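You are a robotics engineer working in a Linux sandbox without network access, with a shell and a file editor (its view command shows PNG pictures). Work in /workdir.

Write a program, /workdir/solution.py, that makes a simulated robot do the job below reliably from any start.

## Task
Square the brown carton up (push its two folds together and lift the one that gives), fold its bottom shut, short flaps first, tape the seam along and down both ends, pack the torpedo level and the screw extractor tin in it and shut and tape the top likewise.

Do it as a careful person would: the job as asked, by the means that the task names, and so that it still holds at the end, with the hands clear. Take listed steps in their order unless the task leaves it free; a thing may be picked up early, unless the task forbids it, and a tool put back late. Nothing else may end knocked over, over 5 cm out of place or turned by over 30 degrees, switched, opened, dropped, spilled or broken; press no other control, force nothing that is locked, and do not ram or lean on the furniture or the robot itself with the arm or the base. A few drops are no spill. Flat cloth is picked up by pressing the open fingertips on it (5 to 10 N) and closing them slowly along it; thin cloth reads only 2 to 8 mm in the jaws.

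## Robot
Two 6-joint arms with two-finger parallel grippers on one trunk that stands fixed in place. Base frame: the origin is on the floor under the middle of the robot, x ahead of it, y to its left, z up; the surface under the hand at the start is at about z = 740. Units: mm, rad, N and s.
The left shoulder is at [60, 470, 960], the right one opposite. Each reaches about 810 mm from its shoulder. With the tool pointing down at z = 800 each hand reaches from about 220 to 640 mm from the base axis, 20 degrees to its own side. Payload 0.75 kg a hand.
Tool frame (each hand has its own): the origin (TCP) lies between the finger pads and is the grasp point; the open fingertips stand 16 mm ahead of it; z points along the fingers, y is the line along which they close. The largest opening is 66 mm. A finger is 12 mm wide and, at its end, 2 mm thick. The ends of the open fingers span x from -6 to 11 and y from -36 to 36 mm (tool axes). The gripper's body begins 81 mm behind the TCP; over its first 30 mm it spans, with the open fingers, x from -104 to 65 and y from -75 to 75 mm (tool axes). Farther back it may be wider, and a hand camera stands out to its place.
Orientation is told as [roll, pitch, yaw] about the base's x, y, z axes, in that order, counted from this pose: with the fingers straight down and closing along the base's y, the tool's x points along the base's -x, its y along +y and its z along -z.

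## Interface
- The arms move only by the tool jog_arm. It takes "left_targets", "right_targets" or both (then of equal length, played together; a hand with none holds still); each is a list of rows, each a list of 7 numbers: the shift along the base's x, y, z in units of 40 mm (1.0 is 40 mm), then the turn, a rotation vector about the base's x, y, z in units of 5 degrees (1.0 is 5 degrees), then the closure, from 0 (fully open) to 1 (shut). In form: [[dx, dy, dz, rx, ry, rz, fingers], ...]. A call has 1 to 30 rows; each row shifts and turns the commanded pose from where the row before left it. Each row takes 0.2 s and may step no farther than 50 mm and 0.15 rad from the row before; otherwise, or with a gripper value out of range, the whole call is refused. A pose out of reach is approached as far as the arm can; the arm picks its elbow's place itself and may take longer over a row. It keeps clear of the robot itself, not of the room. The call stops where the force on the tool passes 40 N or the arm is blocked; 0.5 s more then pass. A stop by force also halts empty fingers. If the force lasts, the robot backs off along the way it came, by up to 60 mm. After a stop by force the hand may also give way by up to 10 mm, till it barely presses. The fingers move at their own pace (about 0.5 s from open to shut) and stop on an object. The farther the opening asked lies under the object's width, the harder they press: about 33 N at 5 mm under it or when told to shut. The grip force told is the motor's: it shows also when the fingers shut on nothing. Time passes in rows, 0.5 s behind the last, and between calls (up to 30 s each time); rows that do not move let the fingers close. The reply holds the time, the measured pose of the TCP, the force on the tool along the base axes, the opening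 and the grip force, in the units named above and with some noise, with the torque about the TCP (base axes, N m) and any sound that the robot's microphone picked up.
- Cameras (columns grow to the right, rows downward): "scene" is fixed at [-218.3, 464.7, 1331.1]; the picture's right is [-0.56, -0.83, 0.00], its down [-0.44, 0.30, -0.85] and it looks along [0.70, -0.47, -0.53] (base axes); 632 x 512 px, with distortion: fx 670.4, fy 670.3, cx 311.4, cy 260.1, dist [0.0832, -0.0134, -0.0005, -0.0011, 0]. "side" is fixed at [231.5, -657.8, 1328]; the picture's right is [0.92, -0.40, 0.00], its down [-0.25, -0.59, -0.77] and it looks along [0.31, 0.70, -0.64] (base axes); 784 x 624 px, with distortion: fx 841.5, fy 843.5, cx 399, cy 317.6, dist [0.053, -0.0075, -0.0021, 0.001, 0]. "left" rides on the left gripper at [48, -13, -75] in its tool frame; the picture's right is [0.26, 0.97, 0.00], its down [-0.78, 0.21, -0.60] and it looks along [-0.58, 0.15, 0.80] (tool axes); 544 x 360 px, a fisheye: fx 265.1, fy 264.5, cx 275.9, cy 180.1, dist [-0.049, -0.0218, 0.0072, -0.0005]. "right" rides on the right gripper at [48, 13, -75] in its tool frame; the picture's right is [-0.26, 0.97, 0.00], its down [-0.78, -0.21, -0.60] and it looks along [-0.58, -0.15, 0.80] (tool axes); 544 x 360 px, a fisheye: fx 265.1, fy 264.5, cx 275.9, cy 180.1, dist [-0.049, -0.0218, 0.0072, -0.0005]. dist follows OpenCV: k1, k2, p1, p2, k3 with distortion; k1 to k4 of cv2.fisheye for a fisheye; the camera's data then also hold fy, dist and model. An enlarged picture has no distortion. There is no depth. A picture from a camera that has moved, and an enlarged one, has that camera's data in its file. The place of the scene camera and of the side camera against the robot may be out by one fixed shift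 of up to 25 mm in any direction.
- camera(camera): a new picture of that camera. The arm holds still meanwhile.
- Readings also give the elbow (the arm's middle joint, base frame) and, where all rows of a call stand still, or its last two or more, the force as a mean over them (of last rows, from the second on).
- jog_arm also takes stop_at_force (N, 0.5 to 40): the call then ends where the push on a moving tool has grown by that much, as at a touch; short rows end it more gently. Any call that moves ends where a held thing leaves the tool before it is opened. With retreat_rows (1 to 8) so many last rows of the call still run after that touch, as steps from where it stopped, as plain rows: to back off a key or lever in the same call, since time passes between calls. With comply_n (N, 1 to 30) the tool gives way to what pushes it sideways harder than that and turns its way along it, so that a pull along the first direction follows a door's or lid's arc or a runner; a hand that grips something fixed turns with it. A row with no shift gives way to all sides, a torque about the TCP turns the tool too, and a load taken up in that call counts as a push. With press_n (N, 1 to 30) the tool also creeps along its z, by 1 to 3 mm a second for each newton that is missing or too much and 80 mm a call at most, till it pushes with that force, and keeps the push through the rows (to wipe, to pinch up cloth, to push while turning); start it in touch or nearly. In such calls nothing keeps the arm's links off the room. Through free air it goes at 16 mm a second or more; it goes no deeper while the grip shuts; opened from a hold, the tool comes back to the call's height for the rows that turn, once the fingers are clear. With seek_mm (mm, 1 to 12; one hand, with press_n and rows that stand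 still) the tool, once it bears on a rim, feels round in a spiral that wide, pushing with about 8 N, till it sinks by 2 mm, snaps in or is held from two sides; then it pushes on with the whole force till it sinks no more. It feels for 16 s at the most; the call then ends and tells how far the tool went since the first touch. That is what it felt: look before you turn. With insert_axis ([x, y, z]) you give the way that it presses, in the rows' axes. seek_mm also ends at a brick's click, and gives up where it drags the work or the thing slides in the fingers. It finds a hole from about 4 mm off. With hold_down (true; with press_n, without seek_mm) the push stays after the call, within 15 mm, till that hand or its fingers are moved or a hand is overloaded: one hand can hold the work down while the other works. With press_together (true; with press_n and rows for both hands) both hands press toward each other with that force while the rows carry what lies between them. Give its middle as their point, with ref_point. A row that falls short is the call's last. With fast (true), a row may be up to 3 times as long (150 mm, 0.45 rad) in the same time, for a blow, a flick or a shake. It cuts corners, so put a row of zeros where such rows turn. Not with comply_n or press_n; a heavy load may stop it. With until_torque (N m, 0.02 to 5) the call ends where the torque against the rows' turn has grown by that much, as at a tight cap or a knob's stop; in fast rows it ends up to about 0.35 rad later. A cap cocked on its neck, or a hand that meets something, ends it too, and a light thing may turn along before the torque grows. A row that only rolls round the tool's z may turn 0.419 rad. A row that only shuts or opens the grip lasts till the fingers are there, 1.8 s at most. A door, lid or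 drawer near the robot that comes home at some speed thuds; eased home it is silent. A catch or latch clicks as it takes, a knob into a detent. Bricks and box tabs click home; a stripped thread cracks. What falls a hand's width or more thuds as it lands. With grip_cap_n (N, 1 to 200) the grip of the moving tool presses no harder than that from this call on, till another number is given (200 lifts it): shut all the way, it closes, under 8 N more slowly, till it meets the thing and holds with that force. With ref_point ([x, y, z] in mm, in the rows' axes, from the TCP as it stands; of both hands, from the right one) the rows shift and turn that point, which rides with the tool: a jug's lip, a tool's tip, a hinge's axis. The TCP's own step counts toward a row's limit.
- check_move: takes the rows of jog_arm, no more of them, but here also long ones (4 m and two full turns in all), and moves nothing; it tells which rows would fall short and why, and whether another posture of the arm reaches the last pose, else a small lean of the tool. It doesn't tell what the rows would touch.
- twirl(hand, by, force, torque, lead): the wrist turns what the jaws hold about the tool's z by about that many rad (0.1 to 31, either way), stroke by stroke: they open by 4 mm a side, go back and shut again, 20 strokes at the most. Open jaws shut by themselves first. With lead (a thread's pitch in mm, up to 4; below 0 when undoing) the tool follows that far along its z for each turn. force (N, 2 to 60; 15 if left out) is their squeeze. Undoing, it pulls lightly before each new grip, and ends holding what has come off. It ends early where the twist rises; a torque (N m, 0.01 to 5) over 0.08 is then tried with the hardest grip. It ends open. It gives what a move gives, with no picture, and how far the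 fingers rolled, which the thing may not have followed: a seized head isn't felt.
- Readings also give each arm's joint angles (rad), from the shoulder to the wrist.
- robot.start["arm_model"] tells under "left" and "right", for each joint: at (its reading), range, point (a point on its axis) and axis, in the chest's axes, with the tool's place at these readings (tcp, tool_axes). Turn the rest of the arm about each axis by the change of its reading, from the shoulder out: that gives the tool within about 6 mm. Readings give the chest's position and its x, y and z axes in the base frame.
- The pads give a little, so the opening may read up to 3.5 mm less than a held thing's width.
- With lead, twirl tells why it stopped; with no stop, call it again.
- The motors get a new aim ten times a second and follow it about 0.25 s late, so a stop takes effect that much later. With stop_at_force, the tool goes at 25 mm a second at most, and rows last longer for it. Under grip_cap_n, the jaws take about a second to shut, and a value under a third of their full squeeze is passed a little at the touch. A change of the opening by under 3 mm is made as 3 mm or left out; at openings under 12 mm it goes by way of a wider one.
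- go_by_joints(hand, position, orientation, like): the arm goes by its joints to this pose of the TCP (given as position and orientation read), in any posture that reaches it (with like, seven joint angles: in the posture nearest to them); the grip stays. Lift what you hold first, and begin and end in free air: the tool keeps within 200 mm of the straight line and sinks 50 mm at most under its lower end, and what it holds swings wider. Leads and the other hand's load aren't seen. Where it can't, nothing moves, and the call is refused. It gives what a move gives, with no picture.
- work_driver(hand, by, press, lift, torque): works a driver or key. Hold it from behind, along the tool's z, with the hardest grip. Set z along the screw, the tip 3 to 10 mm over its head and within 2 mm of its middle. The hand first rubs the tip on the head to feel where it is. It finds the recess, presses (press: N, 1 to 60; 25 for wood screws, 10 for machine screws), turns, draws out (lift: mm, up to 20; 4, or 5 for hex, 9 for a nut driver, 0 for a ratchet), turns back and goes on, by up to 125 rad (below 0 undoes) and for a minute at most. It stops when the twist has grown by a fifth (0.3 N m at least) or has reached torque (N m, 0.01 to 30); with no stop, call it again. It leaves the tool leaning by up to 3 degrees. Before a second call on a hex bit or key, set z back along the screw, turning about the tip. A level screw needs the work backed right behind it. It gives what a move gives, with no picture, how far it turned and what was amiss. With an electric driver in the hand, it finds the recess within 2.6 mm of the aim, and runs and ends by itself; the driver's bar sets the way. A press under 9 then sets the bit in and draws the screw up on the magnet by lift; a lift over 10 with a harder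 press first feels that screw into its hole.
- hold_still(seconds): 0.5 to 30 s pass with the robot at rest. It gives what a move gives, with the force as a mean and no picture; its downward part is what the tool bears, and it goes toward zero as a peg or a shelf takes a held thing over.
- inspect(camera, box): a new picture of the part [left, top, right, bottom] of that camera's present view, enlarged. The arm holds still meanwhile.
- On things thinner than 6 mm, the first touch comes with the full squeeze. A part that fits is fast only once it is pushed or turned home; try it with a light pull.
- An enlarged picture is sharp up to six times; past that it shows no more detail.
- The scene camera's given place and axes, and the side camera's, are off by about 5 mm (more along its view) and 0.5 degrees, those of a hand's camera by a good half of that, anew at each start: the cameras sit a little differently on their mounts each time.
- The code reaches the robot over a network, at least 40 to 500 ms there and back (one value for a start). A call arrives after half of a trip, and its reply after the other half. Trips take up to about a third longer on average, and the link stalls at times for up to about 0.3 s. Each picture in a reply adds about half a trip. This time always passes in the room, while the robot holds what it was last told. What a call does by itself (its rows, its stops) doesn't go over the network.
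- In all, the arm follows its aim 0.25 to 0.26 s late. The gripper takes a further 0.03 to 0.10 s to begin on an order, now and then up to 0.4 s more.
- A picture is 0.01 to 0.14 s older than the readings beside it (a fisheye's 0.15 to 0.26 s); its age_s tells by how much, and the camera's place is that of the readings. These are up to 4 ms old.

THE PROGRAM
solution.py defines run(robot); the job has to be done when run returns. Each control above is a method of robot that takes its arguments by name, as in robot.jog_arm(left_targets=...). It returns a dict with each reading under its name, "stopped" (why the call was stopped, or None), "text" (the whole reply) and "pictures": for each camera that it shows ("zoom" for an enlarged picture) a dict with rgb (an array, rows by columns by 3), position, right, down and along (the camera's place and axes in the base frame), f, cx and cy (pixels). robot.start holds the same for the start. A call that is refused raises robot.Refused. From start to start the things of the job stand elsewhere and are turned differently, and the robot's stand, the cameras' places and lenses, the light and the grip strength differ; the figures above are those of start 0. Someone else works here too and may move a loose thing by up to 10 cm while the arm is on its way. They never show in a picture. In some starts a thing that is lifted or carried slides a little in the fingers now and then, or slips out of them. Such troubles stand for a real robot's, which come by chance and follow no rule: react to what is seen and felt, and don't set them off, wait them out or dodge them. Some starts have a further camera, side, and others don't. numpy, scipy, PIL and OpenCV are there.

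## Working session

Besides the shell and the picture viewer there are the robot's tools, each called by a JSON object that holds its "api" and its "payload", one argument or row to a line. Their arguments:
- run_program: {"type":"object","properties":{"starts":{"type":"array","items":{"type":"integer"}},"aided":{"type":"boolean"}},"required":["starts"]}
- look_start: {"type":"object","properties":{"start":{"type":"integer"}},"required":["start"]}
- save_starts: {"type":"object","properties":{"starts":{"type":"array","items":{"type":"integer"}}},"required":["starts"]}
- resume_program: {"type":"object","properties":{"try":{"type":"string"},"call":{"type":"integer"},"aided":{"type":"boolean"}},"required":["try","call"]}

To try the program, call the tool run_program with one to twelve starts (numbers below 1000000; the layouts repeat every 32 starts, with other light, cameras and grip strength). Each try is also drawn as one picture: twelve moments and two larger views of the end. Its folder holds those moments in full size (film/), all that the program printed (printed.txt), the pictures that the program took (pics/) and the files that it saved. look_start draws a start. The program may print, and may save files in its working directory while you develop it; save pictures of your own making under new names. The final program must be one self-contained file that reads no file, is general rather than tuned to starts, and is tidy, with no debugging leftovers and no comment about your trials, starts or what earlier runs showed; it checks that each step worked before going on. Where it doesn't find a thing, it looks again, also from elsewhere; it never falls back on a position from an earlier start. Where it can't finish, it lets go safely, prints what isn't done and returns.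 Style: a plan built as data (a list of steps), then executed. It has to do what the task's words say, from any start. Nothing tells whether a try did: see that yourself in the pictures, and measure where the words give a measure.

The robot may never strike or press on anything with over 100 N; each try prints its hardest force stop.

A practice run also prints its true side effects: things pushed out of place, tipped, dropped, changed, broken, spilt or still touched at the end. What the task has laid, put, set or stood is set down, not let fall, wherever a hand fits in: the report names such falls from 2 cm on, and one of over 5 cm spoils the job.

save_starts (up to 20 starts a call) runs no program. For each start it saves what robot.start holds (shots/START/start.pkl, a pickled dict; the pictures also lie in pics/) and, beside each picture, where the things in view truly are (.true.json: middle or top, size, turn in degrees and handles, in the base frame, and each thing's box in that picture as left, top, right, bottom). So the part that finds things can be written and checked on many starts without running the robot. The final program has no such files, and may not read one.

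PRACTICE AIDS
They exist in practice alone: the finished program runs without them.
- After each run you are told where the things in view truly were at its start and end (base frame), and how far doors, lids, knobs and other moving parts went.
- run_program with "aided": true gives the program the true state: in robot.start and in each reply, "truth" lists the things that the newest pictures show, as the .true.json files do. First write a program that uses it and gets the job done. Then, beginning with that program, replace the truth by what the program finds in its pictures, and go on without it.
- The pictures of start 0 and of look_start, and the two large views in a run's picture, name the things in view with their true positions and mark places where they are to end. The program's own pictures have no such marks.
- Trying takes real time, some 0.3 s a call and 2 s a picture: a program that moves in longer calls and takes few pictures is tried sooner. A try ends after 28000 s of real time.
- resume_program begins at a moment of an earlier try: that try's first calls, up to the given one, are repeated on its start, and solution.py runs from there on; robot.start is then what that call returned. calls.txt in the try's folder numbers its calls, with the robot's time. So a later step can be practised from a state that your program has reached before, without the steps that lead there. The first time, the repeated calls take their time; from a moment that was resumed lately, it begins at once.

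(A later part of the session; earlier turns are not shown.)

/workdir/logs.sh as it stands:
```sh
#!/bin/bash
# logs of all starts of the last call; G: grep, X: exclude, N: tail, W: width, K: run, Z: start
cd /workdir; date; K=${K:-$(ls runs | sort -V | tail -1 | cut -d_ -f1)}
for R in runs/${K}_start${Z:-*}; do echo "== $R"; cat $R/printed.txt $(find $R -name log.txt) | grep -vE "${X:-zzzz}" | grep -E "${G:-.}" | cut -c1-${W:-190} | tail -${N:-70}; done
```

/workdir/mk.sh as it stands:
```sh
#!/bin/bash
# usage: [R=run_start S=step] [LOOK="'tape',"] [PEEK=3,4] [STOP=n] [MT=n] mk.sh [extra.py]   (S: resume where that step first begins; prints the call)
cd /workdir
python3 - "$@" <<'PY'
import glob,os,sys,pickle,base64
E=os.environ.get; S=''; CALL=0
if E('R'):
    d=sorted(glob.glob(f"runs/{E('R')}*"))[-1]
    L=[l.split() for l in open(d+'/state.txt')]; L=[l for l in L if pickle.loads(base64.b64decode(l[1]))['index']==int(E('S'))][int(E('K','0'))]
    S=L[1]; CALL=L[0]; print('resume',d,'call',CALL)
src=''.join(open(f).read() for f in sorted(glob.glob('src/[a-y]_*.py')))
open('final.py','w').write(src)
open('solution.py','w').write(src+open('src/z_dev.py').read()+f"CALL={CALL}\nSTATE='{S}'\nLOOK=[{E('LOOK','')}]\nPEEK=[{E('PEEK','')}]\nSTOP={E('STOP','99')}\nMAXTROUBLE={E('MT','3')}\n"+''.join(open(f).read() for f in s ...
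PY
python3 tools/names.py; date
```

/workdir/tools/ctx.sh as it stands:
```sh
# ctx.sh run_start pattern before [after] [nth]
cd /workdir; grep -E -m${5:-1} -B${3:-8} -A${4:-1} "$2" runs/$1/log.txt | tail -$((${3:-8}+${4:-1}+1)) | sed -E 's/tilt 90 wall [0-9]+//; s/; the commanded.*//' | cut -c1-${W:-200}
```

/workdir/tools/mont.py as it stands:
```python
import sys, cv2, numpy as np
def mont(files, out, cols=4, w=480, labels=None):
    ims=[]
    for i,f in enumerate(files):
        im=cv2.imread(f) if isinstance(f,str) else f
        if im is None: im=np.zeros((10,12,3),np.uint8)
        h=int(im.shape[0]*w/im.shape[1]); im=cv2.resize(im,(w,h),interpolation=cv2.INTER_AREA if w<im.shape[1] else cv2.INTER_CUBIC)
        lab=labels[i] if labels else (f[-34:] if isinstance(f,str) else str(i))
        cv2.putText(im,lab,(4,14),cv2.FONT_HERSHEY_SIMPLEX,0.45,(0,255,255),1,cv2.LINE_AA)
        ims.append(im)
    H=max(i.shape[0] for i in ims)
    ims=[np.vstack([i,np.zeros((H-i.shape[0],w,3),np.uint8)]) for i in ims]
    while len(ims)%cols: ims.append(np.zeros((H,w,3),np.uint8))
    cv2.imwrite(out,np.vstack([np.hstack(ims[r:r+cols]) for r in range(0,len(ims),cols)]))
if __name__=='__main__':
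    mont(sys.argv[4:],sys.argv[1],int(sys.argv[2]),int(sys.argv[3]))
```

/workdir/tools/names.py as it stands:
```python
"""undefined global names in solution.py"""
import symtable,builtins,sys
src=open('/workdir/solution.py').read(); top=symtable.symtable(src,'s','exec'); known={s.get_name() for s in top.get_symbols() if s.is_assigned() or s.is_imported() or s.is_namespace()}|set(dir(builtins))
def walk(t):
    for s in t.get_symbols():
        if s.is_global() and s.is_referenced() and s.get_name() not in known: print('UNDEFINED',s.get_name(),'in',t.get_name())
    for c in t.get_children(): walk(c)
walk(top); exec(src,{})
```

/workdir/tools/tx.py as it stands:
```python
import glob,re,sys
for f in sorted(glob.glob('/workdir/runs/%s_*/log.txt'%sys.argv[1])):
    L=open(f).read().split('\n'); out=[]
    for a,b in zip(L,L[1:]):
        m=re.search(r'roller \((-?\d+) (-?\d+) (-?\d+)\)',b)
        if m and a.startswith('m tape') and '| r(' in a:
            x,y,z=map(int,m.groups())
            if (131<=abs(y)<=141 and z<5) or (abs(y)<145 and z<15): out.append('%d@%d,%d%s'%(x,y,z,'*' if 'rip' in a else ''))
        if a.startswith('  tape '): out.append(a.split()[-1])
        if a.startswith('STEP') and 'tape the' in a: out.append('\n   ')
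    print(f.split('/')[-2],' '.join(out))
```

```bash
cd /workdir && python3 tools/mont.py /tmp/m.png 2 780 runs/078_start27/pics/278_side.png runs/078_start27/pics/280_side.png runs/078_start27/pics/282_side.png runs/078_start27/film/11_393s.png; ls runs/077_start27/pics | tail -30 | tr '\n' ' '; ls runs/077_start3/pics | tail -30 | tr '\n' ' '
```

```text
384_side.json 384_side.png 392_left.json 392_left.png 393_right.json 393_right.png 395_left.json 395_left.png 396_right.json 396_right.png 398_left.json 398_left.png 399_right.json 399_right.png 403_left.json 403_left.png 404_right.json 404_right.png 405_side.json 405_side.png 408_right.json 408_right.png 411_right.json 411_right.png 413_right.json 413_right.png 415_right.json 415_right.png 416_side.json 416_side.png 412_right.json 412_right.png 414_right.json 414_right.png 416_right.json 416_right.png 419_right.json 419_right.png 421_right.json 421_right.png 423_right.json 423_right.png 425_right.json 425_right.png 428_right.json 428_right.png 430_right.json 430_right.png 433_right.json 433_right.png 435_right.json 435_right.png 437_right.json 437_right.png 439_right.json 439_right.png 441_right.json 441_right.png 442_side.json 442_side.png 
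```

View /tmp/m.png

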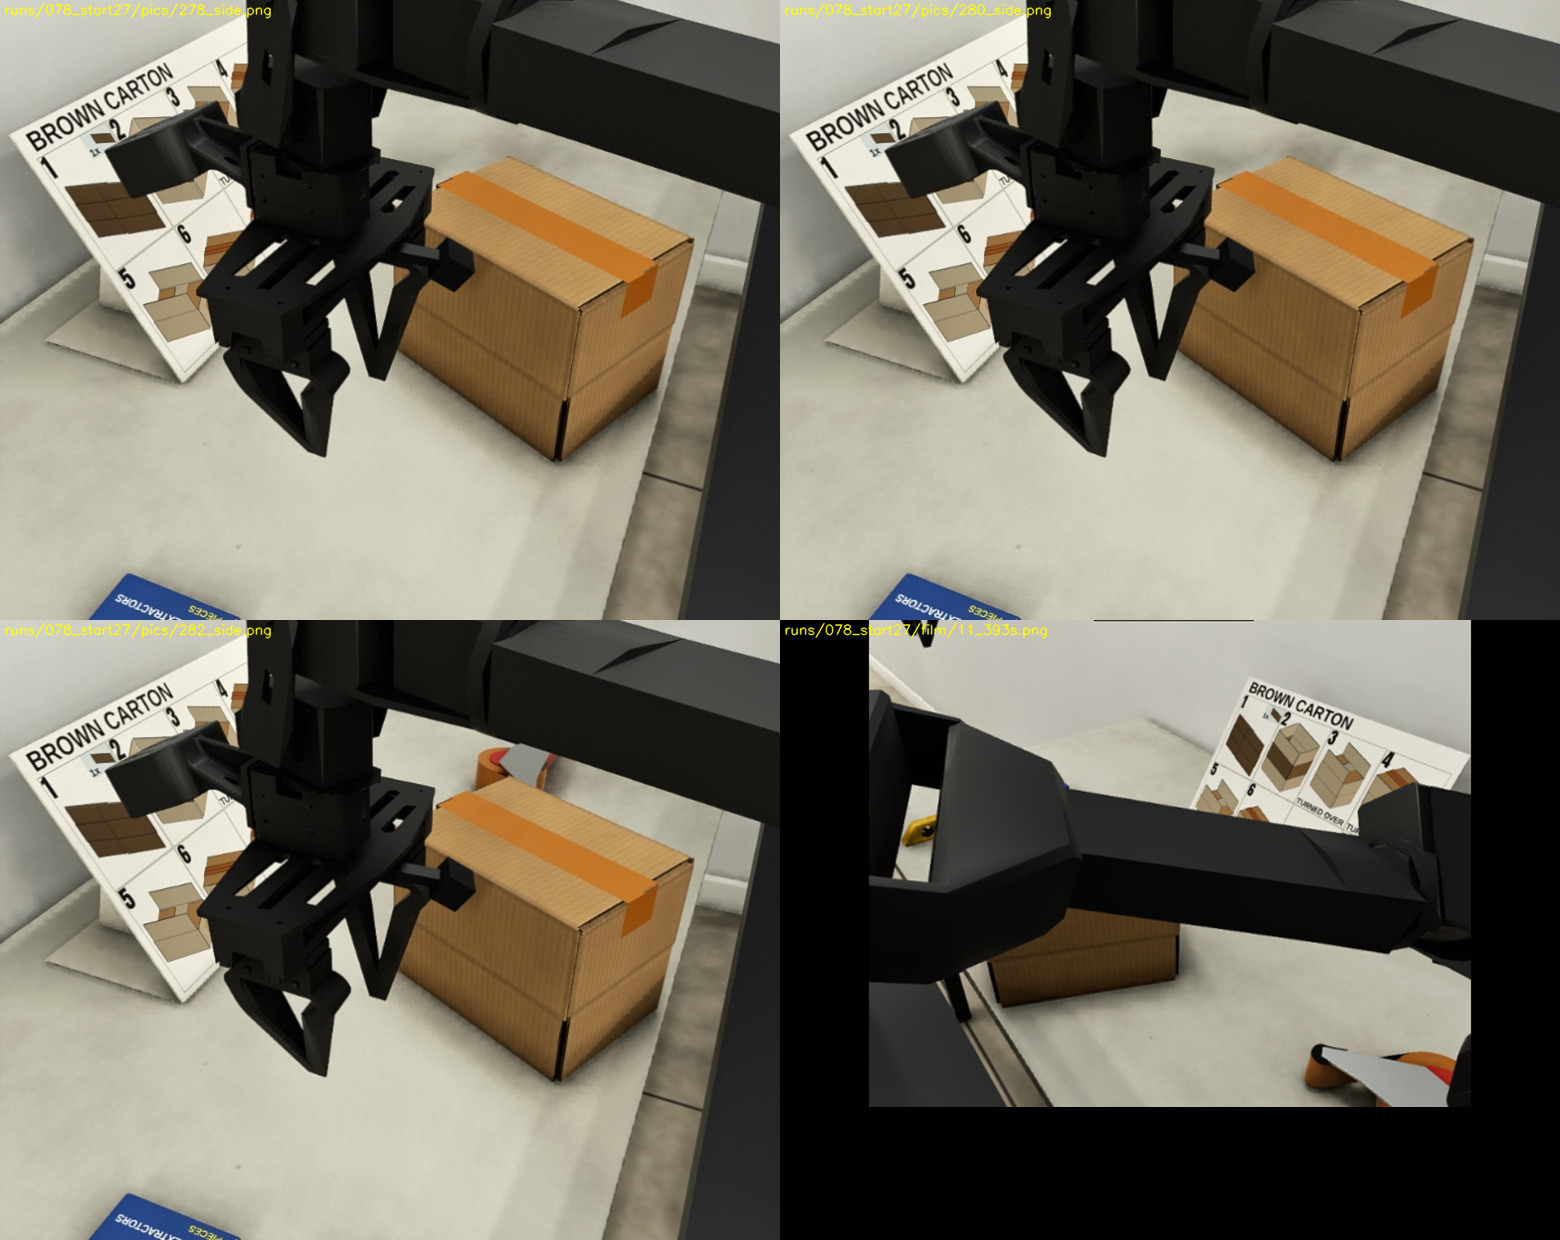

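```bash
cd /workdir && P=runs/077_start27/pics; Q=runs/077_start3/pics; python3 tools/mont.py /tmp/m.png 3 544 $P/408_right.png $P/411_right.png $P/413_right.png $P/415_right.png $Q/412_right.png $Q/414_right.png $Q/419_right.png $Q/428_right.png $Q/441_right.png; grep -E "find|again|TROUBLE" runs/077_start3/log.txt | tail -22 | cut -c1-150;  grep -E "find|again|TROUBLE" runs/077_start27/log.txt | tail -8 | cut -c1-150
```

```text
TROUBLE the tape gun is not found twice in one place
  find e gun None ['0.13/13', '0.27/25'] found False in view True
  find e gun (801 -803) -4 w22 ['0.46/57', '0.28/19'] err (5 -68) -18.2 tilt 90
  find e gun None ['0.26/22', '0.21/14'] found False in view True
  find e gun None ['0.09/11', '0.24/30'] found False in view True
  find e gun None ['0.09/11', '0.20/16'] found False in view False
  find e gun None ['0.31/38', '0.20/23'] found False in view True
  find e gun None ['0.33/42', '0.21/25'] found False in view True
  find e gun (782 -885) -21 w22 ['0.75/24', '0.36/18'] found True in view False
  find e gun None ['0.16/15', '0.29/28'] found False in view True
  find e gun None ['0.13/14', '0.25/31'] found False in view True
  find e gun None ['0.09/11', '0.20/16'] found False in view False
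  find e gun None ['0.31/38', '0.20/23'] found False in view True
  find e gun None ['0.33/41', '0.21/25'] found False in view True
  find e gun (780 -878) -20 w22 ['0.64/21', '0.42/20'] found True in view False
  find e gun None ['0.17/15', '0.28/27'] found False in view True
  find e gun None ['0.12/15', '0.22/28'] found False in view True
  find e gun None ['0.11/11', '0.20/16'] found False in view False
  find e gun None ['0.31/38', '0.19/23'] found False in view True
  find e gun None ['0.33/41', '0.21/25'] found False in view True
  find e gun (785 -892) -23 w22 ['0.67/24', '0.62/21'] found True in view False
TROUBLE the tape gun is not found twice in one place
  find e gun (501 -491) 94 w22 ['0.23/19', '1.00/20'] err (0 33) -0.7 tilt 176
  find e gun (465 -971) -87 w22 ['0.94/16', '0.19/15'] err (-475 108) -1.2 tilt 176
TROUBLE the tape gun is not found twice in one place
  find e gun (503 -491) 93 w22 ['0.24/19', '0.95/20'] err (0 32) -1.3 tilt 176
  find e gun (466 -970) -86 w22 ['1.00/17', '0.19/15'] err (-475 107) -1.0 tilt 176
  find e gun (502 -491) 94 w22 ['0.23/19', '1.00/20'] err (0 33) -0.8 tilt 176
  find e gun (466 -971) -87 w22 ['0.94/16', '0.19/15'] err (-475 108) -1.2 tilt 176
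TROUBLE the tape gun is not found twice in one place
```

View /tmp/m.png

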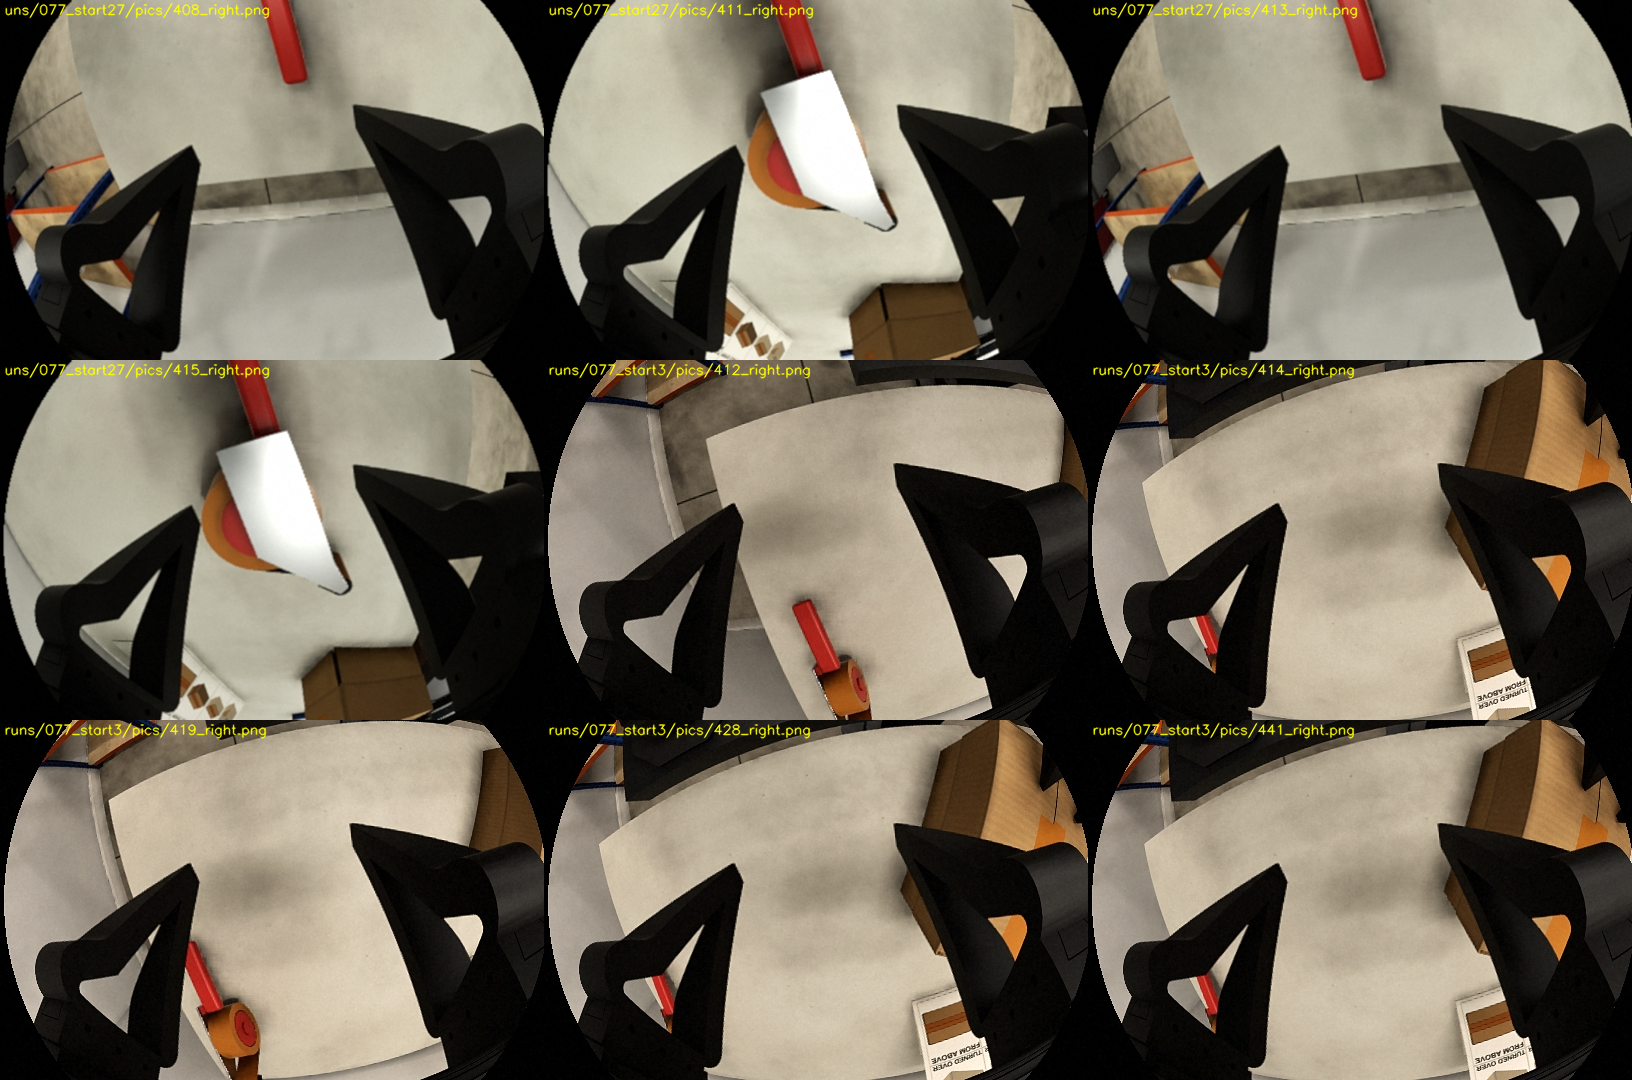

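```bash
cd /workdir && LOOK="'tape:'," PEEK=24 MT=3 ./mk.sh
```

```text
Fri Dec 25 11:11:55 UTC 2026
```

{"api": "run_program", "payload": {
  "starts": [0,10,14,19,23,24],
  "aided": true
}}

```text
start 0: the program ran to its end; ended at 528 s after 261 calls; force stops 4, the hardest at 40 N; side effects: pa carton front bottom is still touched; picture: runs/079_start0/film.png
truly, at the start (base frame, mm): brown carton middle [398.0, 5.0, 742.0], turned -86.0 degrees; torpedo level middle [363.0, 255.0, 759.0], turned -127.0 degrees; brown carton inside top [354.0, 2.0, 828.0], turned -86.0 degrees; screw extractor tin middle [561.0, 339.0, 755.0], turned -69.0 degrees; brown carton front bottom flap middle [305.0, -2.0, 742.0], turned to 0.0 degrees (shut 90.0, open 0.0); brown carton left bottom flap middle [306.0, 33.0, 749.0], turned to 0.0 degrees (shut 90.0, open 0.0); brown carton left wall middle [396.0, 40.0, 749.0], turned to 2.0 degrees (shut 90.0, open 0.0); brown carton back bottom flap middle [318.0, -172.0, 752.0], turned to 0.0 degrees (shut 90.0, open 0.0); brown carton back wall middle [412.0, -164.0, 752.0], turned to 178.0 degrees (shut 90.0, open 0.0); brown carton right bottom flap middle [325.0, -206.0, 745.0], turned to -0.0 degrees (shut 90.0, open 0.0); brown carton right wall middle [415.0, -200.0, 745.0], turned to 2.0 degrees (shut 90.0, open 0.0); brown carton front top flap middle [492.0, 12.0, 742.0], turned to 0.0 degrees (shut 90.0, open 0.0); brown carton left top flap middle [485.0, 47.0, 749.0], turned to 0.0 degrees (shut 90.0, open 0.0); brown carton back top flap middle [505.0, -157.0, 752.0], turned to 0.0 degrees (shut 90.0, open 0.0); brown carton right top flap middle [504.0, -192.0, 745.0], turned to -0.0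 degrees (shut 90.0, open 0.0); leaflet middle [723.0, -59.0, 873.0], turned -80.0 degrees
truly, at the end (base frame, mm): brown carton middle [398.0, -129.0, 875.0], turned -23.0 degrees; torpedo level middle [347.0, 333.0, 759.0], turned 180.0 degrees; brown carton inside top [432.0, -49.0, 919.0], turned -23.0 degrees; screw extractor tin middle [547.0, 335.0, 755.0], turned 1.0 degrees; brown carton left bottom flap middle [358.0, -17.0, 921.0], turned to 90.0 degrees (shut 90.0, open 0.0); brown carton right bottom flap middle [502.0, -80.0, 921.0], turned to 90.0 degrees (shut 90.0, open 0.0); brown carton left wall middle [318.0, -1.0, 875.0], turned to 91.4 degrees (shut 90.0, open 0.0); brown carton front bottom flap middle [415.0, -89.0, 926.0], turned to 90.2 degrees (shut 90.0, open 0.0); brown carton right wall middle [542.0, -96.0, 875.0], turned to 91.4 degrees (shut 90.0, open 0.0); brown carton back bottom flap middle [445.0, -7.0, 925.0], turned to 90.1 degrees (shut 90.0, open 0.0); brown carton left top flap middle [317.0, -2.0, 785.0], turned to 0.0 degrees (shut 90.0, open 0.0); brown carton back wall middle [462.0, 32.0, 874.0], turned to 88.6 degrees (shut 90.0, open 0.0); brown carton right top flap middle [542.0, -97.0, 785.0], turned to -0.0 degrees (shut 90.0, open 0.0); brown carton front top flap middle [395.0, -137.0, 782.0], turned to -9.5 degrees (shut 90.0, open 0.0); brown carton back top flap middle [457.0, 21.0, 782.0], turned to 14.8 degrees (shut 90.0, open 0.0); leaflet middle [723.0, -59.0, 873.0], turned -80.0 degrees
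truly, parts that move: brown carton front bottom flap turns from 90 (shut) to 0 (open) degrees: 0 at the start, 0 to 90.3 on the way, 90.2 at the end; brown carton left bottom flap turns from 90 (shut) to 0 (open) degrees: 0 at the start, 0 to 127 on the way, 90 at the end; brown carton left wall turns from 90 (shut) to 0 (open) degrees: 2 at the start, 2 to 135 on the way, 91.4 at the end; brown carton back bottom flap turns from 90 (shut) to 0 (open) degrees: 0 at the start, 0 to 90.3 on the way, 90.1 at the end; brown carton back wall turns from 90 (shut) to 0 (open) degrees: 178 at the start, 45 to 178 on the way, 88.6 at the end; brown carton right bottom flap turns from 90 (shut) to 0 (open) degrees: -0 at the start, -0 to 161.7 on the way, 90 at the end; brown carton right wall turns from 90 (shut) to 0 (open) degrees: 2 at the start, 2 to 135 on the way, 91.4 at the end; brown carton front top flap turns from 90 (shut) to 0 (open) degrees: 0 at the start, -10.4 to 5 on the way, -9.5 at the end

start 10: the program ran to its end; ended at 813 s after 453 calls; force stops 0; side effects: none; picture: runs/079_start10/film.png
truly, at the start (base frame, mm): brown carton middle [370.0, -215.0, 742.0], turned -90.0 degrees; torpedo level middle [317.0, 5.0, 759.0], turned -19.0 degrees; brown carton inside top [325.0, -215.0, 828.0], turned -90.0 degrees; screw extractor tin middle [534.0, -29.0, 755.0], turned 50.0 degrees; brown carton back top flap middle [464.0, -385.0, 752.0], turned to 0.0 degrees (shut 90.0, open 0.0); brown carton back wall middle [370.0, -385.0, 752.0], turned to 178.0 degrees (shut 90.0, open 0.0); brown carton left wall middle [370.0, -180.0, 749.0], turned to 2.0 degrees (shut 90.0, open 0.0); brown carton right top flap middle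 [460.0, -420.0, 745.0], turned to -0.0 degrees (shut 90.0, open 0.0); brown carton right wall middle [370.0, -420.0, 745.0], turned to 2.0 degrees (shut 90.0, open 0.0); brown carton left bottom flap middle [280.0, -180.0, 749.0], turned to 0.0 degrees (shut 90.0, open 0.0); brown carton left top flap middle [460.0, -180.0, 749.0], turned to 0.0 degrees (shut 90.0, open 0.0); brown carton back bottom flap middle [276.0, -385.0, 752.0], turned to 0.0 degrees (shut 90.0, open 0.0); brown carton right bottom flap middle [280.0, -420.0, 745.0], turned to -0.0 degrees (shut 90.0, open 0.0); brown carton front bottom flap middle [276.0, -215.0, 742.0], turned to 0.0 degrees (shut 90.0, open 0.0); brown carton front top flap middle [464.0, -215.0, 742.0], turned to 0.0 degrees (shut 90.0, open 0.0); red tape gun middle [413.0, -663.0, 769.0], turned 5.0 degrees
truly, at the end (base frame, mm): brown carton middle [440.0, -36.0, 792.0], turned -26.0 degrees; brown carton back top flap middle [378.0, -151.0, 843.0], turned to 90.2 degrees (shut 90.0, open 0.0); brown carton back wall middle [359.0, -190.0, 792.0], turned to 88.6 degrees (shut 90.0, open 0.0); brown carton right top flap middle [470.0, -147.0, 839.0], turned to 90.0 degrees (shut 90.0, open 0.0); brown carton right wall middle [508.0, -167.0, 792.0], turned to 91.4 degrees (shut 90.0, open 0.0); brown carton left top flap middle [328.0, -79.0, 839.0], turned to 90.0 degrees (shut 90.0, open 0.0); brown carton front top flap middle [421.0, -75.0, 843.0], turned to 90.3 degrees (shut 90.0, open 0.0); brown carton left wall middle [290.0, -59.0, 792.0], turned to 91.4 degrees (shut 90.0, open 0.0); red tape gun middle [417.0, -665.0, 769.0], turned 5.0 degrees; leaflet middle [759.0, -280.0, 873.0], turned -90.0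 degrees
truly, parts that move: brown carton back top flap turns from 90 (shut) to 0 (open) degrees: 0 at the start, -0.5 to 90.3 on the way, 90.2 at the end; brown carton back wall turns from 90 (shut) to 0 (open) degrees: 178 at the start, 45 to 178 on the way, 88.6 at the end; brown carton left wall turns from 90 (shut) to 0 (open) degrees: 2 at the start, 2 to 135 on the way, 91.4 at the end; brown carton right top flap turns from 90 (shut) to 0 (open) degrees: -0 at the start, -0 to 158.3 on the way, 90 at the end; brown carton right wall turns from 90 (shut) to 0 (open) degrees: 2 at the start, 2 to 135 on the way, 91.4 at the end; brown carton left bottom flap turns from 90 (shut) to 0 (open) degrees: 0 at the start, 0 to 130.1 on the way, 89.8 at the end; brown carton left top flap turns from 90 (shut) to 0 (open) degrees: 0 at the start, 0 to 128.4 on the way, 90 at the end; brown carton back bottom flap turns from 90 (shut) to 0 (open) degrees: 0 at the start, 0 to 90.3 on the way, 90 at the end

start 14: the program ran to its end; ended at 772 s after 441 calls; force stops 0; side effects: none; picture: runs/079_start14/film.png
truly, at the start (base frame, mm): brown carton middle [295.0, -70.0, 742.0], turned -85.0 degrees; torpedo level middle [466.0, 81.0, 759.0], turned -95.0 degrees; brown carton inside top [251.0, -74.0, 828.0], turned -85.0 degrees; screw extractor tin middle [569.0, 10.0, 755.0], turned 102.0 degrees; brown carton back wall middle [311.0, -239.0, 752.0], turned to 178.0 degrees (shut 90.0, open 0.0); brown carton back top flap middle [405.0, -230.0, 752.0], turned to 0.0 degrees (shut 90.0, open 0.0); brown carton right wall middle [315.0, -274.0, 745.0], turned to 2.0 degrees (shut 90.0, open 0.0); brown carton right top flap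 middle [404.0, -265.0, 745.0], turned to -0.0 degrees (shut 90.0, open 0.0); brown carton left top flap middle [381.0, -26.0, 749.0], turned to 0.0 degrees (shut 90.0, open 0.0); brown carton back bottom flap middle [218.0, -248.0, 752.0], turned to 0.0 degrees (shut 90.0, open 0.0); brown carton left wall middle [292.0, -35.0, 749.0], turned to 2.0 degrees (shut 90.0, open 0.0); brown carton right bottom flap middle [225.0, -282.0, 745.0], turned to -0.0 degrees (shut 90.0, open 0.0); brown carton front top flap middle [388.0, -61.0, 742.0], turned to 0.0 degrees (shut 90.0, open 0.0); brown carton left bottom flap middle [202.0, -43.0, 749.0], turned to 0.0 degrees (shut 90.0, open 0.0); brown carton front bottom flap middle [202.0, -78.0, 742.0], turned to 0.0 degrees (shut 90.0, open 0.0); leaflet middle [724.0, -292.0, 873.0], turned -79.0 degrees
truly, at the end (base frame, mm): brown carton middle [448.0, -33.0, 792.0], turned -27.0 degrees; brown carton back top flap middle [386.0, -148.0, 843.0], turned to 90.1 degrees (shut 90.0, open 0.0); brown carton back wall middle [367.0, -187.0, 792.0], turned to 89.3 degrees (shut 90.0, open 0.0); brown carton right top flap middle [478.0, -145.0, 839.0], turned to 90.0 degrees (shut 90.0, open 0.0); brown carton left top flap middle [337.0, -75.0, 839.0], turned to 90.0 degrees (shut 90.0, open 0.0); brown carton right wall middle [516.0, -165.0, 792.0], turned to 90.7 degrees (shut 90.0, open 0.0); brown carton front top flap middle [428.0, -71.0, 843.0], turned to 90.3 degrees (shut 90.0, open 0.0); brown carton back bottom flap middle [386.0, -148.0, 742.0], turned to 90.0 degrees (shut 90.0, open 0.0); brown carton left wall middle [299.0, -55.0, 792.0], turned to 90.7 degrees (shut 90.0, open 0.0); red tape gun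 middle [402.0, -627.0, 769.0], turned 15.0 degrees; leaflet middle [724.0, -292.0, 873.0], turned -79.0 degrees
truly, parts that move: brown carton back wall turns from 90 (shut) to 0 (open) degrees: 178 at the start, 45 to 178 on the way, 89.3 at the end; brown carton back top flap turns from 90 (shut) to 0 (open) degrees: 0 at the start, -0.8 to 90.3 on the way, 90.1 at the end; brown carton right wall turns from 90 (shut) to 0 (open) degrees: 2 at the start, 2 to 135 on the way, 90.7 at the end; brown carton right top flap turns from 90 (shut) to 0 (open) degrees: -0 at the start, -0 to 158.1 on the way, 90 at the end; brown carton left top flap turns from 90 (shut) to 0 (open) degrees: 0 at the start, 0 to 128.4 on the way, 90 at the end; brown carton back bottom flap turns from 90 (shut) to 0 (open) degrees: 0 at the start, 0 to 90.3 on the way, 90 at the end; brown carton left wall turns from 90 (shut) to 0 (open) degrees: 2 at the start, 2 to 135 on the way, 90.7 at the end; brown carton right bottom flap turns from 90 (shut) to 0 (open) degrees: -0 at the start, -0 to 159.1 on the way, 89.8 at the end

start 19: the program ran to its end; ended at 833 s after 466 calls; force stops 0; side effects: none; picture: runs/079_start19/film.png
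truly, at the start (base frame, mm): brown carton middle [356.0, -142.0, 742.0], turned -91.0 degrees; torpedo level middle [343.0, 150.0, 759.0], turned -143.0 degrees; brown carton inside top [311.0, -141.0, 828.0], turned -91.0 degrees; screw extractor tin middle [520.0, 143.0, 755.0], turned -100.0 degrees; brown carton left wall middle [357.0, -106.0, 749.0], turned to 2.0 degrees (shut 90.0, open 0.0); brown carton left bottom flap middle [267.0, -105.0, 749.0], turned to 0.0 degrees (shut 90.0, open 0.0); brown carton front bottom flap middle [262.0, -140.0, 742.0], turned to 0.0 degrees (shut 90.0, open 0.0); brown carton left top flap middle [447.0, -108.0, 749.0], turned to 0.0 degrees (shut 90.0, open 0.0); brown carton front top flap middle [450.0, -143.0, 742.0], turned to 0.0 degrees (shut 90.0, open 0.0); brown carton back wall middle [353.0, -311.0, 752.0], turned to 178.0 degrees (shut 90.0, open 0.0); brown carton back bottom flap middle [259.0, -310.0, 752.0], turned to 0.0 degrees (shut 90.0, open 0.0); brown carton back top flap middle [447.0, -313.0, 752.0], turned to 0.0 degrees (shut 90.0, open 0.0); brown carton right wall middle [352.0, -347.0, 745.0], turned to 2.0 degrees (shut 90.0, open 0.0); brown carton right bottom flap middle [263.0, -345.0, 745.0], turned to -0.0 degrees (shut 90.0, open 0.0); brown carton right top flap middle [442.0, -348.0, 745.0], turned to -0.0 degrees (shut 90.0, open 0.0)
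truly, at the end (base frame, mm): brown carton middle [444.0, -33.0, 792.0], turned -25.0 degrees; brown carton back top flap middle [385.0, -149.0, 843.0], turned to 90.1 degrees (shut 90.0, open 0.0); brown carton back wall middle [367.0, -188.0, 792.0], turned to 88.6 degrees (shut 90.0, open 0.0); brown carton right top flap middle [477.0, -143.0, 839.0], turned to 90.0 degrees (shut 90.0, open 0.0); brown carton left top flap middle [333.0, -78.0, 839.0], turned to 90.0 degrees (shut 90.0, open 0.0); brown carton front top flap middle [426.0, -72.0, 843.0], turned to 90.3 degrees (shut 90.0, open 0.0); brown carton right wall middle [516.0, -162.0, 792.0], turned to 91.4 degrees (shut 90.0, open 0.0); brown carton back bottom flap middle [385.0, -149.0, 742.0], turned to 90.0 degrees (shut 90.0, open 0.0); brown carton left wall middle [295.0, -59.0, 792.0], turned to 91.4 degrees (shut 90.0, open 0.0); red tape gun middle [514.0, -535.0, 769.0], turned -8.0 degrees; brown carton front bottom flap middle [426.0, -72.0, 742.0], turned to 90.0 degrees (shut 90.0, open 0.0); leaflet middle [717.0, -166.0, 873.0], turned -95.0 degrees
truly, parts that move: brown carton left wall turns from 90 (shut) to 0 (open) degrees: 2 at the start, 2 to 135 on the way, 91.4 at the end; brown carton left bottom flap turns from 90 (shut) to 0 (open) degrees: 0 at the start, 0 to 125.9 on the way, 89.8 at the end; brown carton front bottom flap turns from 90 (shut) to 0 (open) degrees: 0 at the start, 0 to 90.3 on the way, 90 at the end; brown carton left top flap turns from 90 (shut) to 0 (open) degrees: 0 at the start, 0 to 124.4 on the way, 90 at the end; brown carton front top flap turns from 90 (shut) to 0 (open) degrees: 0 at the start, -1.4 to 90.3 on the way, 90.3 at the end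; brown carton back wall turns from 90 (shut) to 0 (open) degrees: 178 at the start, 45 to 178 on the way, 88.6 at the end; brown carton back bottom flap turns from 90 (shut) to 0 (open) degrees: 0 at the start, 0 to 90.3 on the way, 90 at the end; brown carton back top flap turns from 90 (shut) to 0 (open) degrees: 0 at the start, -0.2 to 90.3 on the way, 90.1 at the end

start 23: the program ran to its end; ended at 1001 s after 543 calls; force stops 0; side effects: none; picture: runs/079_start23/film.png
truly, at the start (base frame, mm): brown carton middle [470.0, -65.0, 742.0], turned -90.0 degrees; torpedo level middle [383.0, 206.0, 759.0], turned -122.0 degrees; brown carton inside top [425.0, -65.0, 828.0], turned -90.0 degrees; screw extractor tin middle [679.0, 181.0, 755.0], turned -157.0 degrees; brown carton left bottom flap middle [380.0, -30.0, 749.0], turned to 0.0 degrees (shut 90.0, open 0.0); brown carton front bottom flap middle [376.0, -65.0, 742.0], turned to 0.0 degrees (shut 90.0, open 0.0); brown carton back bottom flap middle [376.0, -235.0, 752.0], turned to 0.0 degrees (shut 90.0, open 0.0); brown carton left wall middle [470.0, -30.0, 749.0], turned to 2.0 degrees (shut 90.0, open 0.0); brown carton right bottom flap middle [380.0, -270.0, 745.0], turned to -0.0 degrees (shut 90.0, open 0.0); brown carton back wall middle [470.0, -235.0, 752.0], turned to 178.0 degrees (shut 90.0, open 0.0); brown carton right wall middle [470.0, -270.0, 745.0], turned to 2.0 degrees (shut 90.0, open 0.0); brown carton left top flap middle [560.0, -30.0, 749.0], turned to 0.0 degrees (shut 90.0, open 0.0); brown carton front top flap middle [564.0, -65.0, 742.0], turned to 0.0 degrees (shut 90.0, open 0.0); brown carton back top flap middle [564.0, -235.0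, 752.0], turned to 0.0 degrees (shut 90.0, open 0.0)
truly, at the end (base frame, mm): brown carton middle [449.0, -35.0, 792.0], turned -25.0 degrees; brown carton back top flap middle [397.0, -155.0, 843.0], turned to 90.0 degrees (shut 90.0, open 0.0); brown carton back wall middle [379.0, -194.0, 792.0], turned to 91.4 degrees (shut 90.0, open 0.0); brown carton right top flap middle [485.0, -148.0, 839.0], turned to 90.1 degrees (shut 90.0, open 0.0); brown carton left top flap middle [343.0, -81.0, 839.0], turned to 90.0 degrees (shut 90.0, open 0.0); brown carton front top flap middle [431.0, -74.0, 843.0], turned to 90.3 degrees (shut 90.0, open 0.0); brown carton right wall middle [524.0, -166.0, 792.0], turned to 88.6 degrees (shut 90.0, open 0.0); red tape gun middle [513.0, -513.0, 769.0], turned 5.0 degrees; brown carton left wall middle [303.0, -63.0, 792.0], turned to 88.6 degrees (shut 90.0, open 0.0)
truly, parts that move: brown carton left bottom flap turns from 90 (shut) to 0 (open) degrees: 0 at the start, 0 to 127.5 on the way, 89.7 at the end; brown carton front bottom flap turns from 90 (shut) to 0 (open) degrees: 0 at the start, 0 to 90.3 on the way, 90 at the end; brown carton back bottom flap turns from 90 (shut) to 0 (open) degrees: 0 at the start, 0 to 90.3 on the way, 90 at the end; brown carton left wall turns from 90 (shut) to 0 (open) degrees: 2 at the start, 2 to 135 on the way, 88.6 at the end; brown carton right bottom flap turns from 90 (shut) to 0 (open) degrees: -0 at the start, -0 to 169 on the way, 89.8 at the end; brown carton back wall turns from 90 (shut) to 0 (open) degrees: 178 at the start, 45 to 178 on the way, 91.4 at the end; brown carton right wall turns from 90 (shut) to 0 (open) degrees: 2 at the start, 2 to 135 on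 the way, 88.6 at the end; brown carton left top flap turns from 90 (shut) to 0 (open) degrees: 0 at the start, 0 to 128.4 on the way, 90 at the end

start 24: the program ran to its end; ended at 833 s after 441 calls; force stops 0; side effects: none; picture: runs/079_start24/film.png
truly, at the start (base frame, mm): brown carton middle [420.0, -165.0, 742.0], turned -90.0 degrees; torpedo level middle [654.0, 104.0, 759.0], turned -88.0 degrees; brown carton inside top [375.0, -165.0, 828.0], turned -90.0 degrees; screw extractor tin middle [353.0, 1.0, 755.0], turned -172.0 degrees; brown carton back wall middle [420.0, -335.0, 752.0], turned to 178.0 degrees (shut 90.0, open 0.0); brown carton back bottom flap middle [326.0, -335.0, 752.0], turned to 0.0 degrees (shut 90.0, open 0.0); brown carton front bottom flap middle [326.0, -165.0, 742.0], turned to 0.0 degrees (shut 90.0, open 0.0); brown carton back top flap middle [514.0, -335.0, 752.0], turned to 0.0 degrees (shut 90.0, open 0.0); brown carton left bottom flap middle [330.0, -130.0, 749.0], turned to 0.0 degrees (shut 90.0, open 0.0); brown carton left wall middle [420.0, -130.0, 749.0], turned to 2.0 degrees (shut 90.0, open 0.0); brown carton front top flap middle [514.0, -165.0, 742.0], turned to 0.0 degrees (shut 90.0, open 0.0); brown carton left top flap middle [510.0, -130.0, 749.0], turned to 0.0 degrees (shut 90.0, open 0.0); red tape gun middle [463.0, -613.0, 769.0], turned 5.0 degrees
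truly, at the end (base frame, mm): brown carton middle [445.0, -39.0, 792.0], turned -26.0 degrees; brown carton back top flap middle [384.0, -154.0, 843.0], turned to 90.2 degrees (shut 90.0, open 0.0); brown carton back wall middle [365.0, -193.0, 792.0], turned to 88.9 degrees (shut 90.0, open 0.0); brown carton left top flap middle [334.0, -82.0, 839.0], turned to 90.0 degrees (shut 90.0, open 0.0); brown carton front top flap middle [426.0, -77.0, 843.0], turned to 90.3 degrees (shut 90.0, open 0.0); brown carton left wall middle [295.0, -62.0, 792.0], turned to 91.1 degrees (shut 90.0, open 0.0); red tape gun middle [466.0, -616.0, 769.0], turned 5.0 degrees
truly, parts that move: brown carton back wall turns from 90 (shut) to 0 (open) degrees: 178 at the start, 45 to 178 on the way, 88.9 at the end; brown carton back bottom flap turns from 90 (shut) to 0 (open) degrees: 0 at the start, 0 to 90.3 on the way, 90 at the end; brown carton front bottom flap turns from 90 (shut) to 0 (open) degrees: 0 at the start, 0 to 90.3 on the way, 90 at the end; brown carton back top flap turns from 90 (shut) to 0 (open) degrees: 0 at the start, -1.5 to 90.3 on the way, 90.2 at the end; brown carton left bottom flap turns from 90 (shut) to 0 (open) degrees: 0 at the start, 0 to 125.8 on the way, 89.8 at the end; brown carton left wall turns from 90 (shut) to 0 (open) degrees: 2 at the start, 2 to 135 on the way, 91.1 at the end; brown carton front top flap turns from 90 (shut) to 0 (open) degrees: 0 at the start, -1.4 to 90.3 on the way, 90.3 at the end; brown carton left top flap turns from 90 (shut) to 0 (open) degrees: 0 at the start, 0 to 128.4 on the way, 90 at the end
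```

```bash
cd /workdir && python3 tools/tx.py 079; G='TROUBLE|CHECK|END|CRASH|HALT|APART|Not done|Trouble' N=30 W=170 ./logs.sh
```

```text
079_start0 
    1@-135,-75 9@-133,-26* -4@-108,14 -1@-96,11* -4@19,11* -3@135,-2* -3@144,-9 -1@136,-30* 4@138,-75* #.########## ############ ### ###
079_start10 
    5@-135,-68 15@-135,-18* 4@-87,11* -1@28,11* -7@139,-7* -8@138,-26* -11@138,-70* .########### ####.####### ### ### 
    1@-136,-34* -4@-99,10 -4@-91,10* -8@28,11* -8@125,8* -18@138,-30* ############ ##...####### ### ###
079_start14 
    2@-142,-62 0@-137,-69 5@-137,-9* -3@-82,11* -6@28,11* -8@144,-5 -6@137,-25* -3@137,-68* .########### ####.####### ### ### 
    -3@-138,-25* -10@-89,10* -9@34,11* -9@137,-6 -11@138,-34* ############ ##.#.####### ### ###
079_start19 
    -2@-133,-73 9@-134,-15* -2@-107,14 -6@-90,12* -8@27,12* -3@139,-9* 0@137,-32* 3@136,-74* .########### ####.####### ### ### 
    4@-137,-25* -5@-96,10* -15@24,11* -8@136,-2* -4@138,-30* .########### ############ ### ###
079_start23 
    -2@-144,-64 -2@-136,-68 8@-136,-6* -2@-91,11* -2@26,11* -7@142,0* -2@137,-29* 1@137,-72* ..########## ############ ### ### 
    4@-135,-27* 3@-103,14 -1@-86,11* -7@30,10* -6@132,3* -12@138,-34* ############ ####.####### ### ..# 
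    11@-135,-24* 6@-94,10* -6@24,11* 1@135,4* 2@139,-33* ############ ####.####### ### ###
079_start24 
    -2@-136,-73 1@-136,-15* -6@-91,12* -7@28,12* -9@136,-1* -2@137,-29* -1@136,-72* ..########## ####.####### ### ### 
    -3@-137,-24* -11@-82,11* -10@29,11* -10@135,-2* -7@136,-32* ############ ###..####### ### ###
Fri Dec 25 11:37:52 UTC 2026
== runs/079_start0
  APART 411.5 -1.0
  APART 411.7 -10.4
TROUBLE stopped in row 3 (right hand): the force on the tool passed its limit at 40 N (the readings are from after the stop); th
Trouble in the step 'turn the carton back': stopped in row 3 (right hand): the force on the tool passed its limit at 40 N (the readings are from after the stop); the comm
TROUBLE stopped in row 3 (right hand): the force on the tool passed its limit at 40 N (the readings are from after the stop); th
Trouble in the step 'turn the carton back': stopped in row 3 (right hand): the force on the tool passed its limit at 40 N (the readings are from after the stop); the comm
TROUBLE stopped in row 3 (right hand): the force on the tool passed its limit at 40 N (the readings are from after the stop); th
Trouble in the step 'turn the carton back': stopped in row 3 (right hand): the force on the tool passed its limit at 40 N (the readings are from after the stop); the comm
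TROUBLE stopped in row 7 (right hand): the force on the tool passed its limit at 40 N (the readings are from after the stop); th
HALT
END t=527/801 troubles 4
== runs/079_start10
  APART 411.7 -12.4
END t=812/1157 troubles 0
== runs/079_start14
  APART 412.7 -12.9
END t=772/1181 troubles 0
== runs/079_start19
TROUBLE stopped in row 6 (left hand): the held thing left the tool; the commanded pose is now the measured one
Trouble in the step 'put the tin aside': stopped in row 6 (left hand): the held thing left the tool; the commanded pose is now the measured one
TROUBLE stopped in row 7 (left hand): the held thing left the tool; the commanded pose is now the measured one
Trouble in the step 'put the tin aside': stopped in row 7 (left hand): the held thing left the tool; the commanded pose is now the measured one
  APART 413.4 -12.5
END t=833/1208 troubles 2
== runs/079_start23
  APART 413.2 -11.3
CHECK FAILED
Trouble in the step 'lay the tape gun down and check the top's tape': the check shows that it has not worked
END t=1000/1466 troubles 1
== runs/079_start24
  APART 412.1 -11.8
END t=832/1163 troubles 0
```

```bash
cd /workdir && W=210 tools/ctx.sh 079_start0 'TROUBLE' 22 22 1
```

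```text
m lay_gun_down:1/put_back:7/release:4 #208 | r(472 -596 768) e(2 -1 3) F(-3 2 4) w62
m lay_gun_down:1/put_back:8 #209 | r(470 -594 840) e(0 1 -3) F(0 0 -8) w65
  find e gun (664 -591) 11 w22 ['0.76/66', '0.52/33'] err (0 -1) 0.2 tilt 0
m taped:3 #211 | r(588 -396 1328) e(10 1 -3) F(3 -1 -5) w65
m taped:3 #213 | r(395 -459 1131) e(-6 -3 5) F(12 1 6) w65
m taped:3 #214 | r(502 -205 999) e(-1 1 1) F(-19 -10 -6) w65
m taped:4 #215 | l(254 -44 1016) e(1 3 -3) F(-5 20 -6) w66
m taped:5 #216 | l(252 -46 957) e(-2 1 -2) F(0 -4 5) w66 | r(521 -178 955) e(-8 -4 -4) F(-13 -8 -1) w65 WARN {'right beyond': 8}
m taped:7 #219 | l(252 -49 1013) e(0 -3 -5) F(0 1 -6) w66 | r(507 -204 989) e(3 2 -10) F(21 12 4) w65
  see taped:8 (392 -105 66 -2 90 90 90 90) share 0.85 [0.91 0.8 ] n 214
   true (391 -105) 66 z876  bottom 90 90 90 90 top 0 0 0 2 #219
  tape left #.##########
  tape right ############
  tape left ###
  tape right ###
STEP 13 turn the carton back t=442/696
m swivel:2/stands_at:1 #220 | l(278 -54 1029) e(0 0 -2)(3 -1 1) F(7 -22 5) w66 | r(463 -184 1020) e(-13 -11 3) F(7 4 6) w65 WARN {'right beyond': 15, 'right limit': '(28 53 16 23 124 -27)'}
  see swivel:2/stands_at:1 (393 -106 64 -3 88 90 86 85) share 0.68 [0.77 0.57] n 132
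   true (391 -105) 66 z876  bottom 90 90 90 90 top 0 0 0 2 #222
m swivel:5 #223 | l(291 -52 944) e(-1 5 7) F(0 -2 5) w66 | r(480 -160 952) e(-13 -5 15) F(-15 -10 16) w64 WARN {'right beyond': 24}
m swivel:6/clamp:1 #224 | l(306 -64 938) e(1 -1 1) F(-6 17 -4) w66 | r(487 -153 950) e(6 -3 13) F(-17 -13 21) w63
m swivel:6/clamp:2 #225 | l(306 -65 938) e(2 -2 1) F(3 -11 4) w66 | r(487 -152 952) e(8 -2 15) F(-8 -4 0) w64 TEXT stopped in row 3 (right hand): the force on the tool passed its limit at 40 N (the readings are
TROUBLE stopped in row 3 (right hand): the force on the tool passed its limit at 40 N (the readings are from after the stop); th
   true (403 -92) 66 z880  bottom 90 90 90 90 top 0 0 -3 6 #226
Trouble in the step 'turn the carton back': stopped in row 3 (right hand): the force on the tool passed its limit at 40 N (the readings are from after the stop)
m let_go:10 #227 | l(298 -61 974) e(2 -1 -6) F(1 0 -6) w66 | r(481 -167 975) e(-15 -9 -20) F(8 5 -4) w65 WARN {'right beyond': 21}
m let_go:14 #228 | l(297 -62 1028) e(-1 -1 8) F(-5 21 -7) w66
m let_go:14 #229 | r(468 -174 1015) e(-13 -7 -5) F(7 3 -3) w65 WARN {'right beyond': 18}
m let_go:19 #230 | l(383 334 1044) e(3 4 4) F(11 -5 2) w66
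m let_go:19 #231 | r(378 -331 1054) e(-2 -1 14) F(12 5 5) w65
STEP 13 turn the carton back t=466/725
m swivel:2/stands_at:1 #232 | l(276 -54 1028) e(-5 -2 -3) F(-5 20 -7) w66 | r(469 -180 1010) e(-10 -4 -8) F(-22 -11 -7) w65 WARN {'right beyond': 15}
  see swivel:2/stands_at:1 (399 -101 63 -5 88 78 87 84) share 0.58 [0.75 0.41] n 133 RUMMAGED 0.58
   true (401 -95) 66 z876  bottom 90 90 90 90 top 0 0 0 2 #234
m swivel:5 #235 | l(303 -46 935) e(3 3 -2) F(0 -4 8) w66 | r(482 -159 957) e(-17 -7 20) F(-20 -12 18) w64 WARN {'right beyond': 28}
m swivel:6/clamp:1 #236 | l(312 -56 938) e(-1 -1 1) F(-8 20 -2) w66 | r(486 -150 953) e(0 -4 16) F(-19 -16 24) w65 WARN {'right beyond': 7}
m swivel:6/clamp:2 #237 | l(313 -56 938) e(0 -1 0) F(-15 14 3) w66 | r(485 -149 953) e(5 0 17) F(11 -8 33) w66
m swivel:9 #238 | l(313 -53 943) e(-17 -57 3)(-1 1 19) F(-6 16 -2) w66 | r(484 -146 959) e(24 -4 19)(1 -3 20) F(-22 -11 -4) w66 TEXT stopped in row 3 (right hand): the force on the tool passed its limit at 40 N
TROUBLE stopped in row 3 (right hand): the force on the tool passed its limit at 40 N (the readings are from after the stop); th
   true (411 -78) 65 z876  bottom 90 90 90 90 top 0 0 -1 0 #239
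Trouble in the step 'turn the carton back': stopped in row 3 (right hand): the force on the tool passed its limit at 40 N (the readings are from after the stop)
m let_go:10 #240 | l(304 -51 973) e(2 -5 -12) F(0 1 -6) w66 | r(479 -161 978) e(-14 -8 -24) F(20 12 2) w66 WARN {'right beyond': 19}
m let_go:14 #241 | l(303 -52 1027) e(0 -1 7) F(-5 13 -6) w66
m let_go:14 #242 | r(466 -168 1014) e(-13 -8 -6) F(6 3 -4) w66 WARN {'right beyond': 16}
m let_go:19 #243 | l(378 333 1046) e(-2 3 6) F(11 -6 3) w66
```

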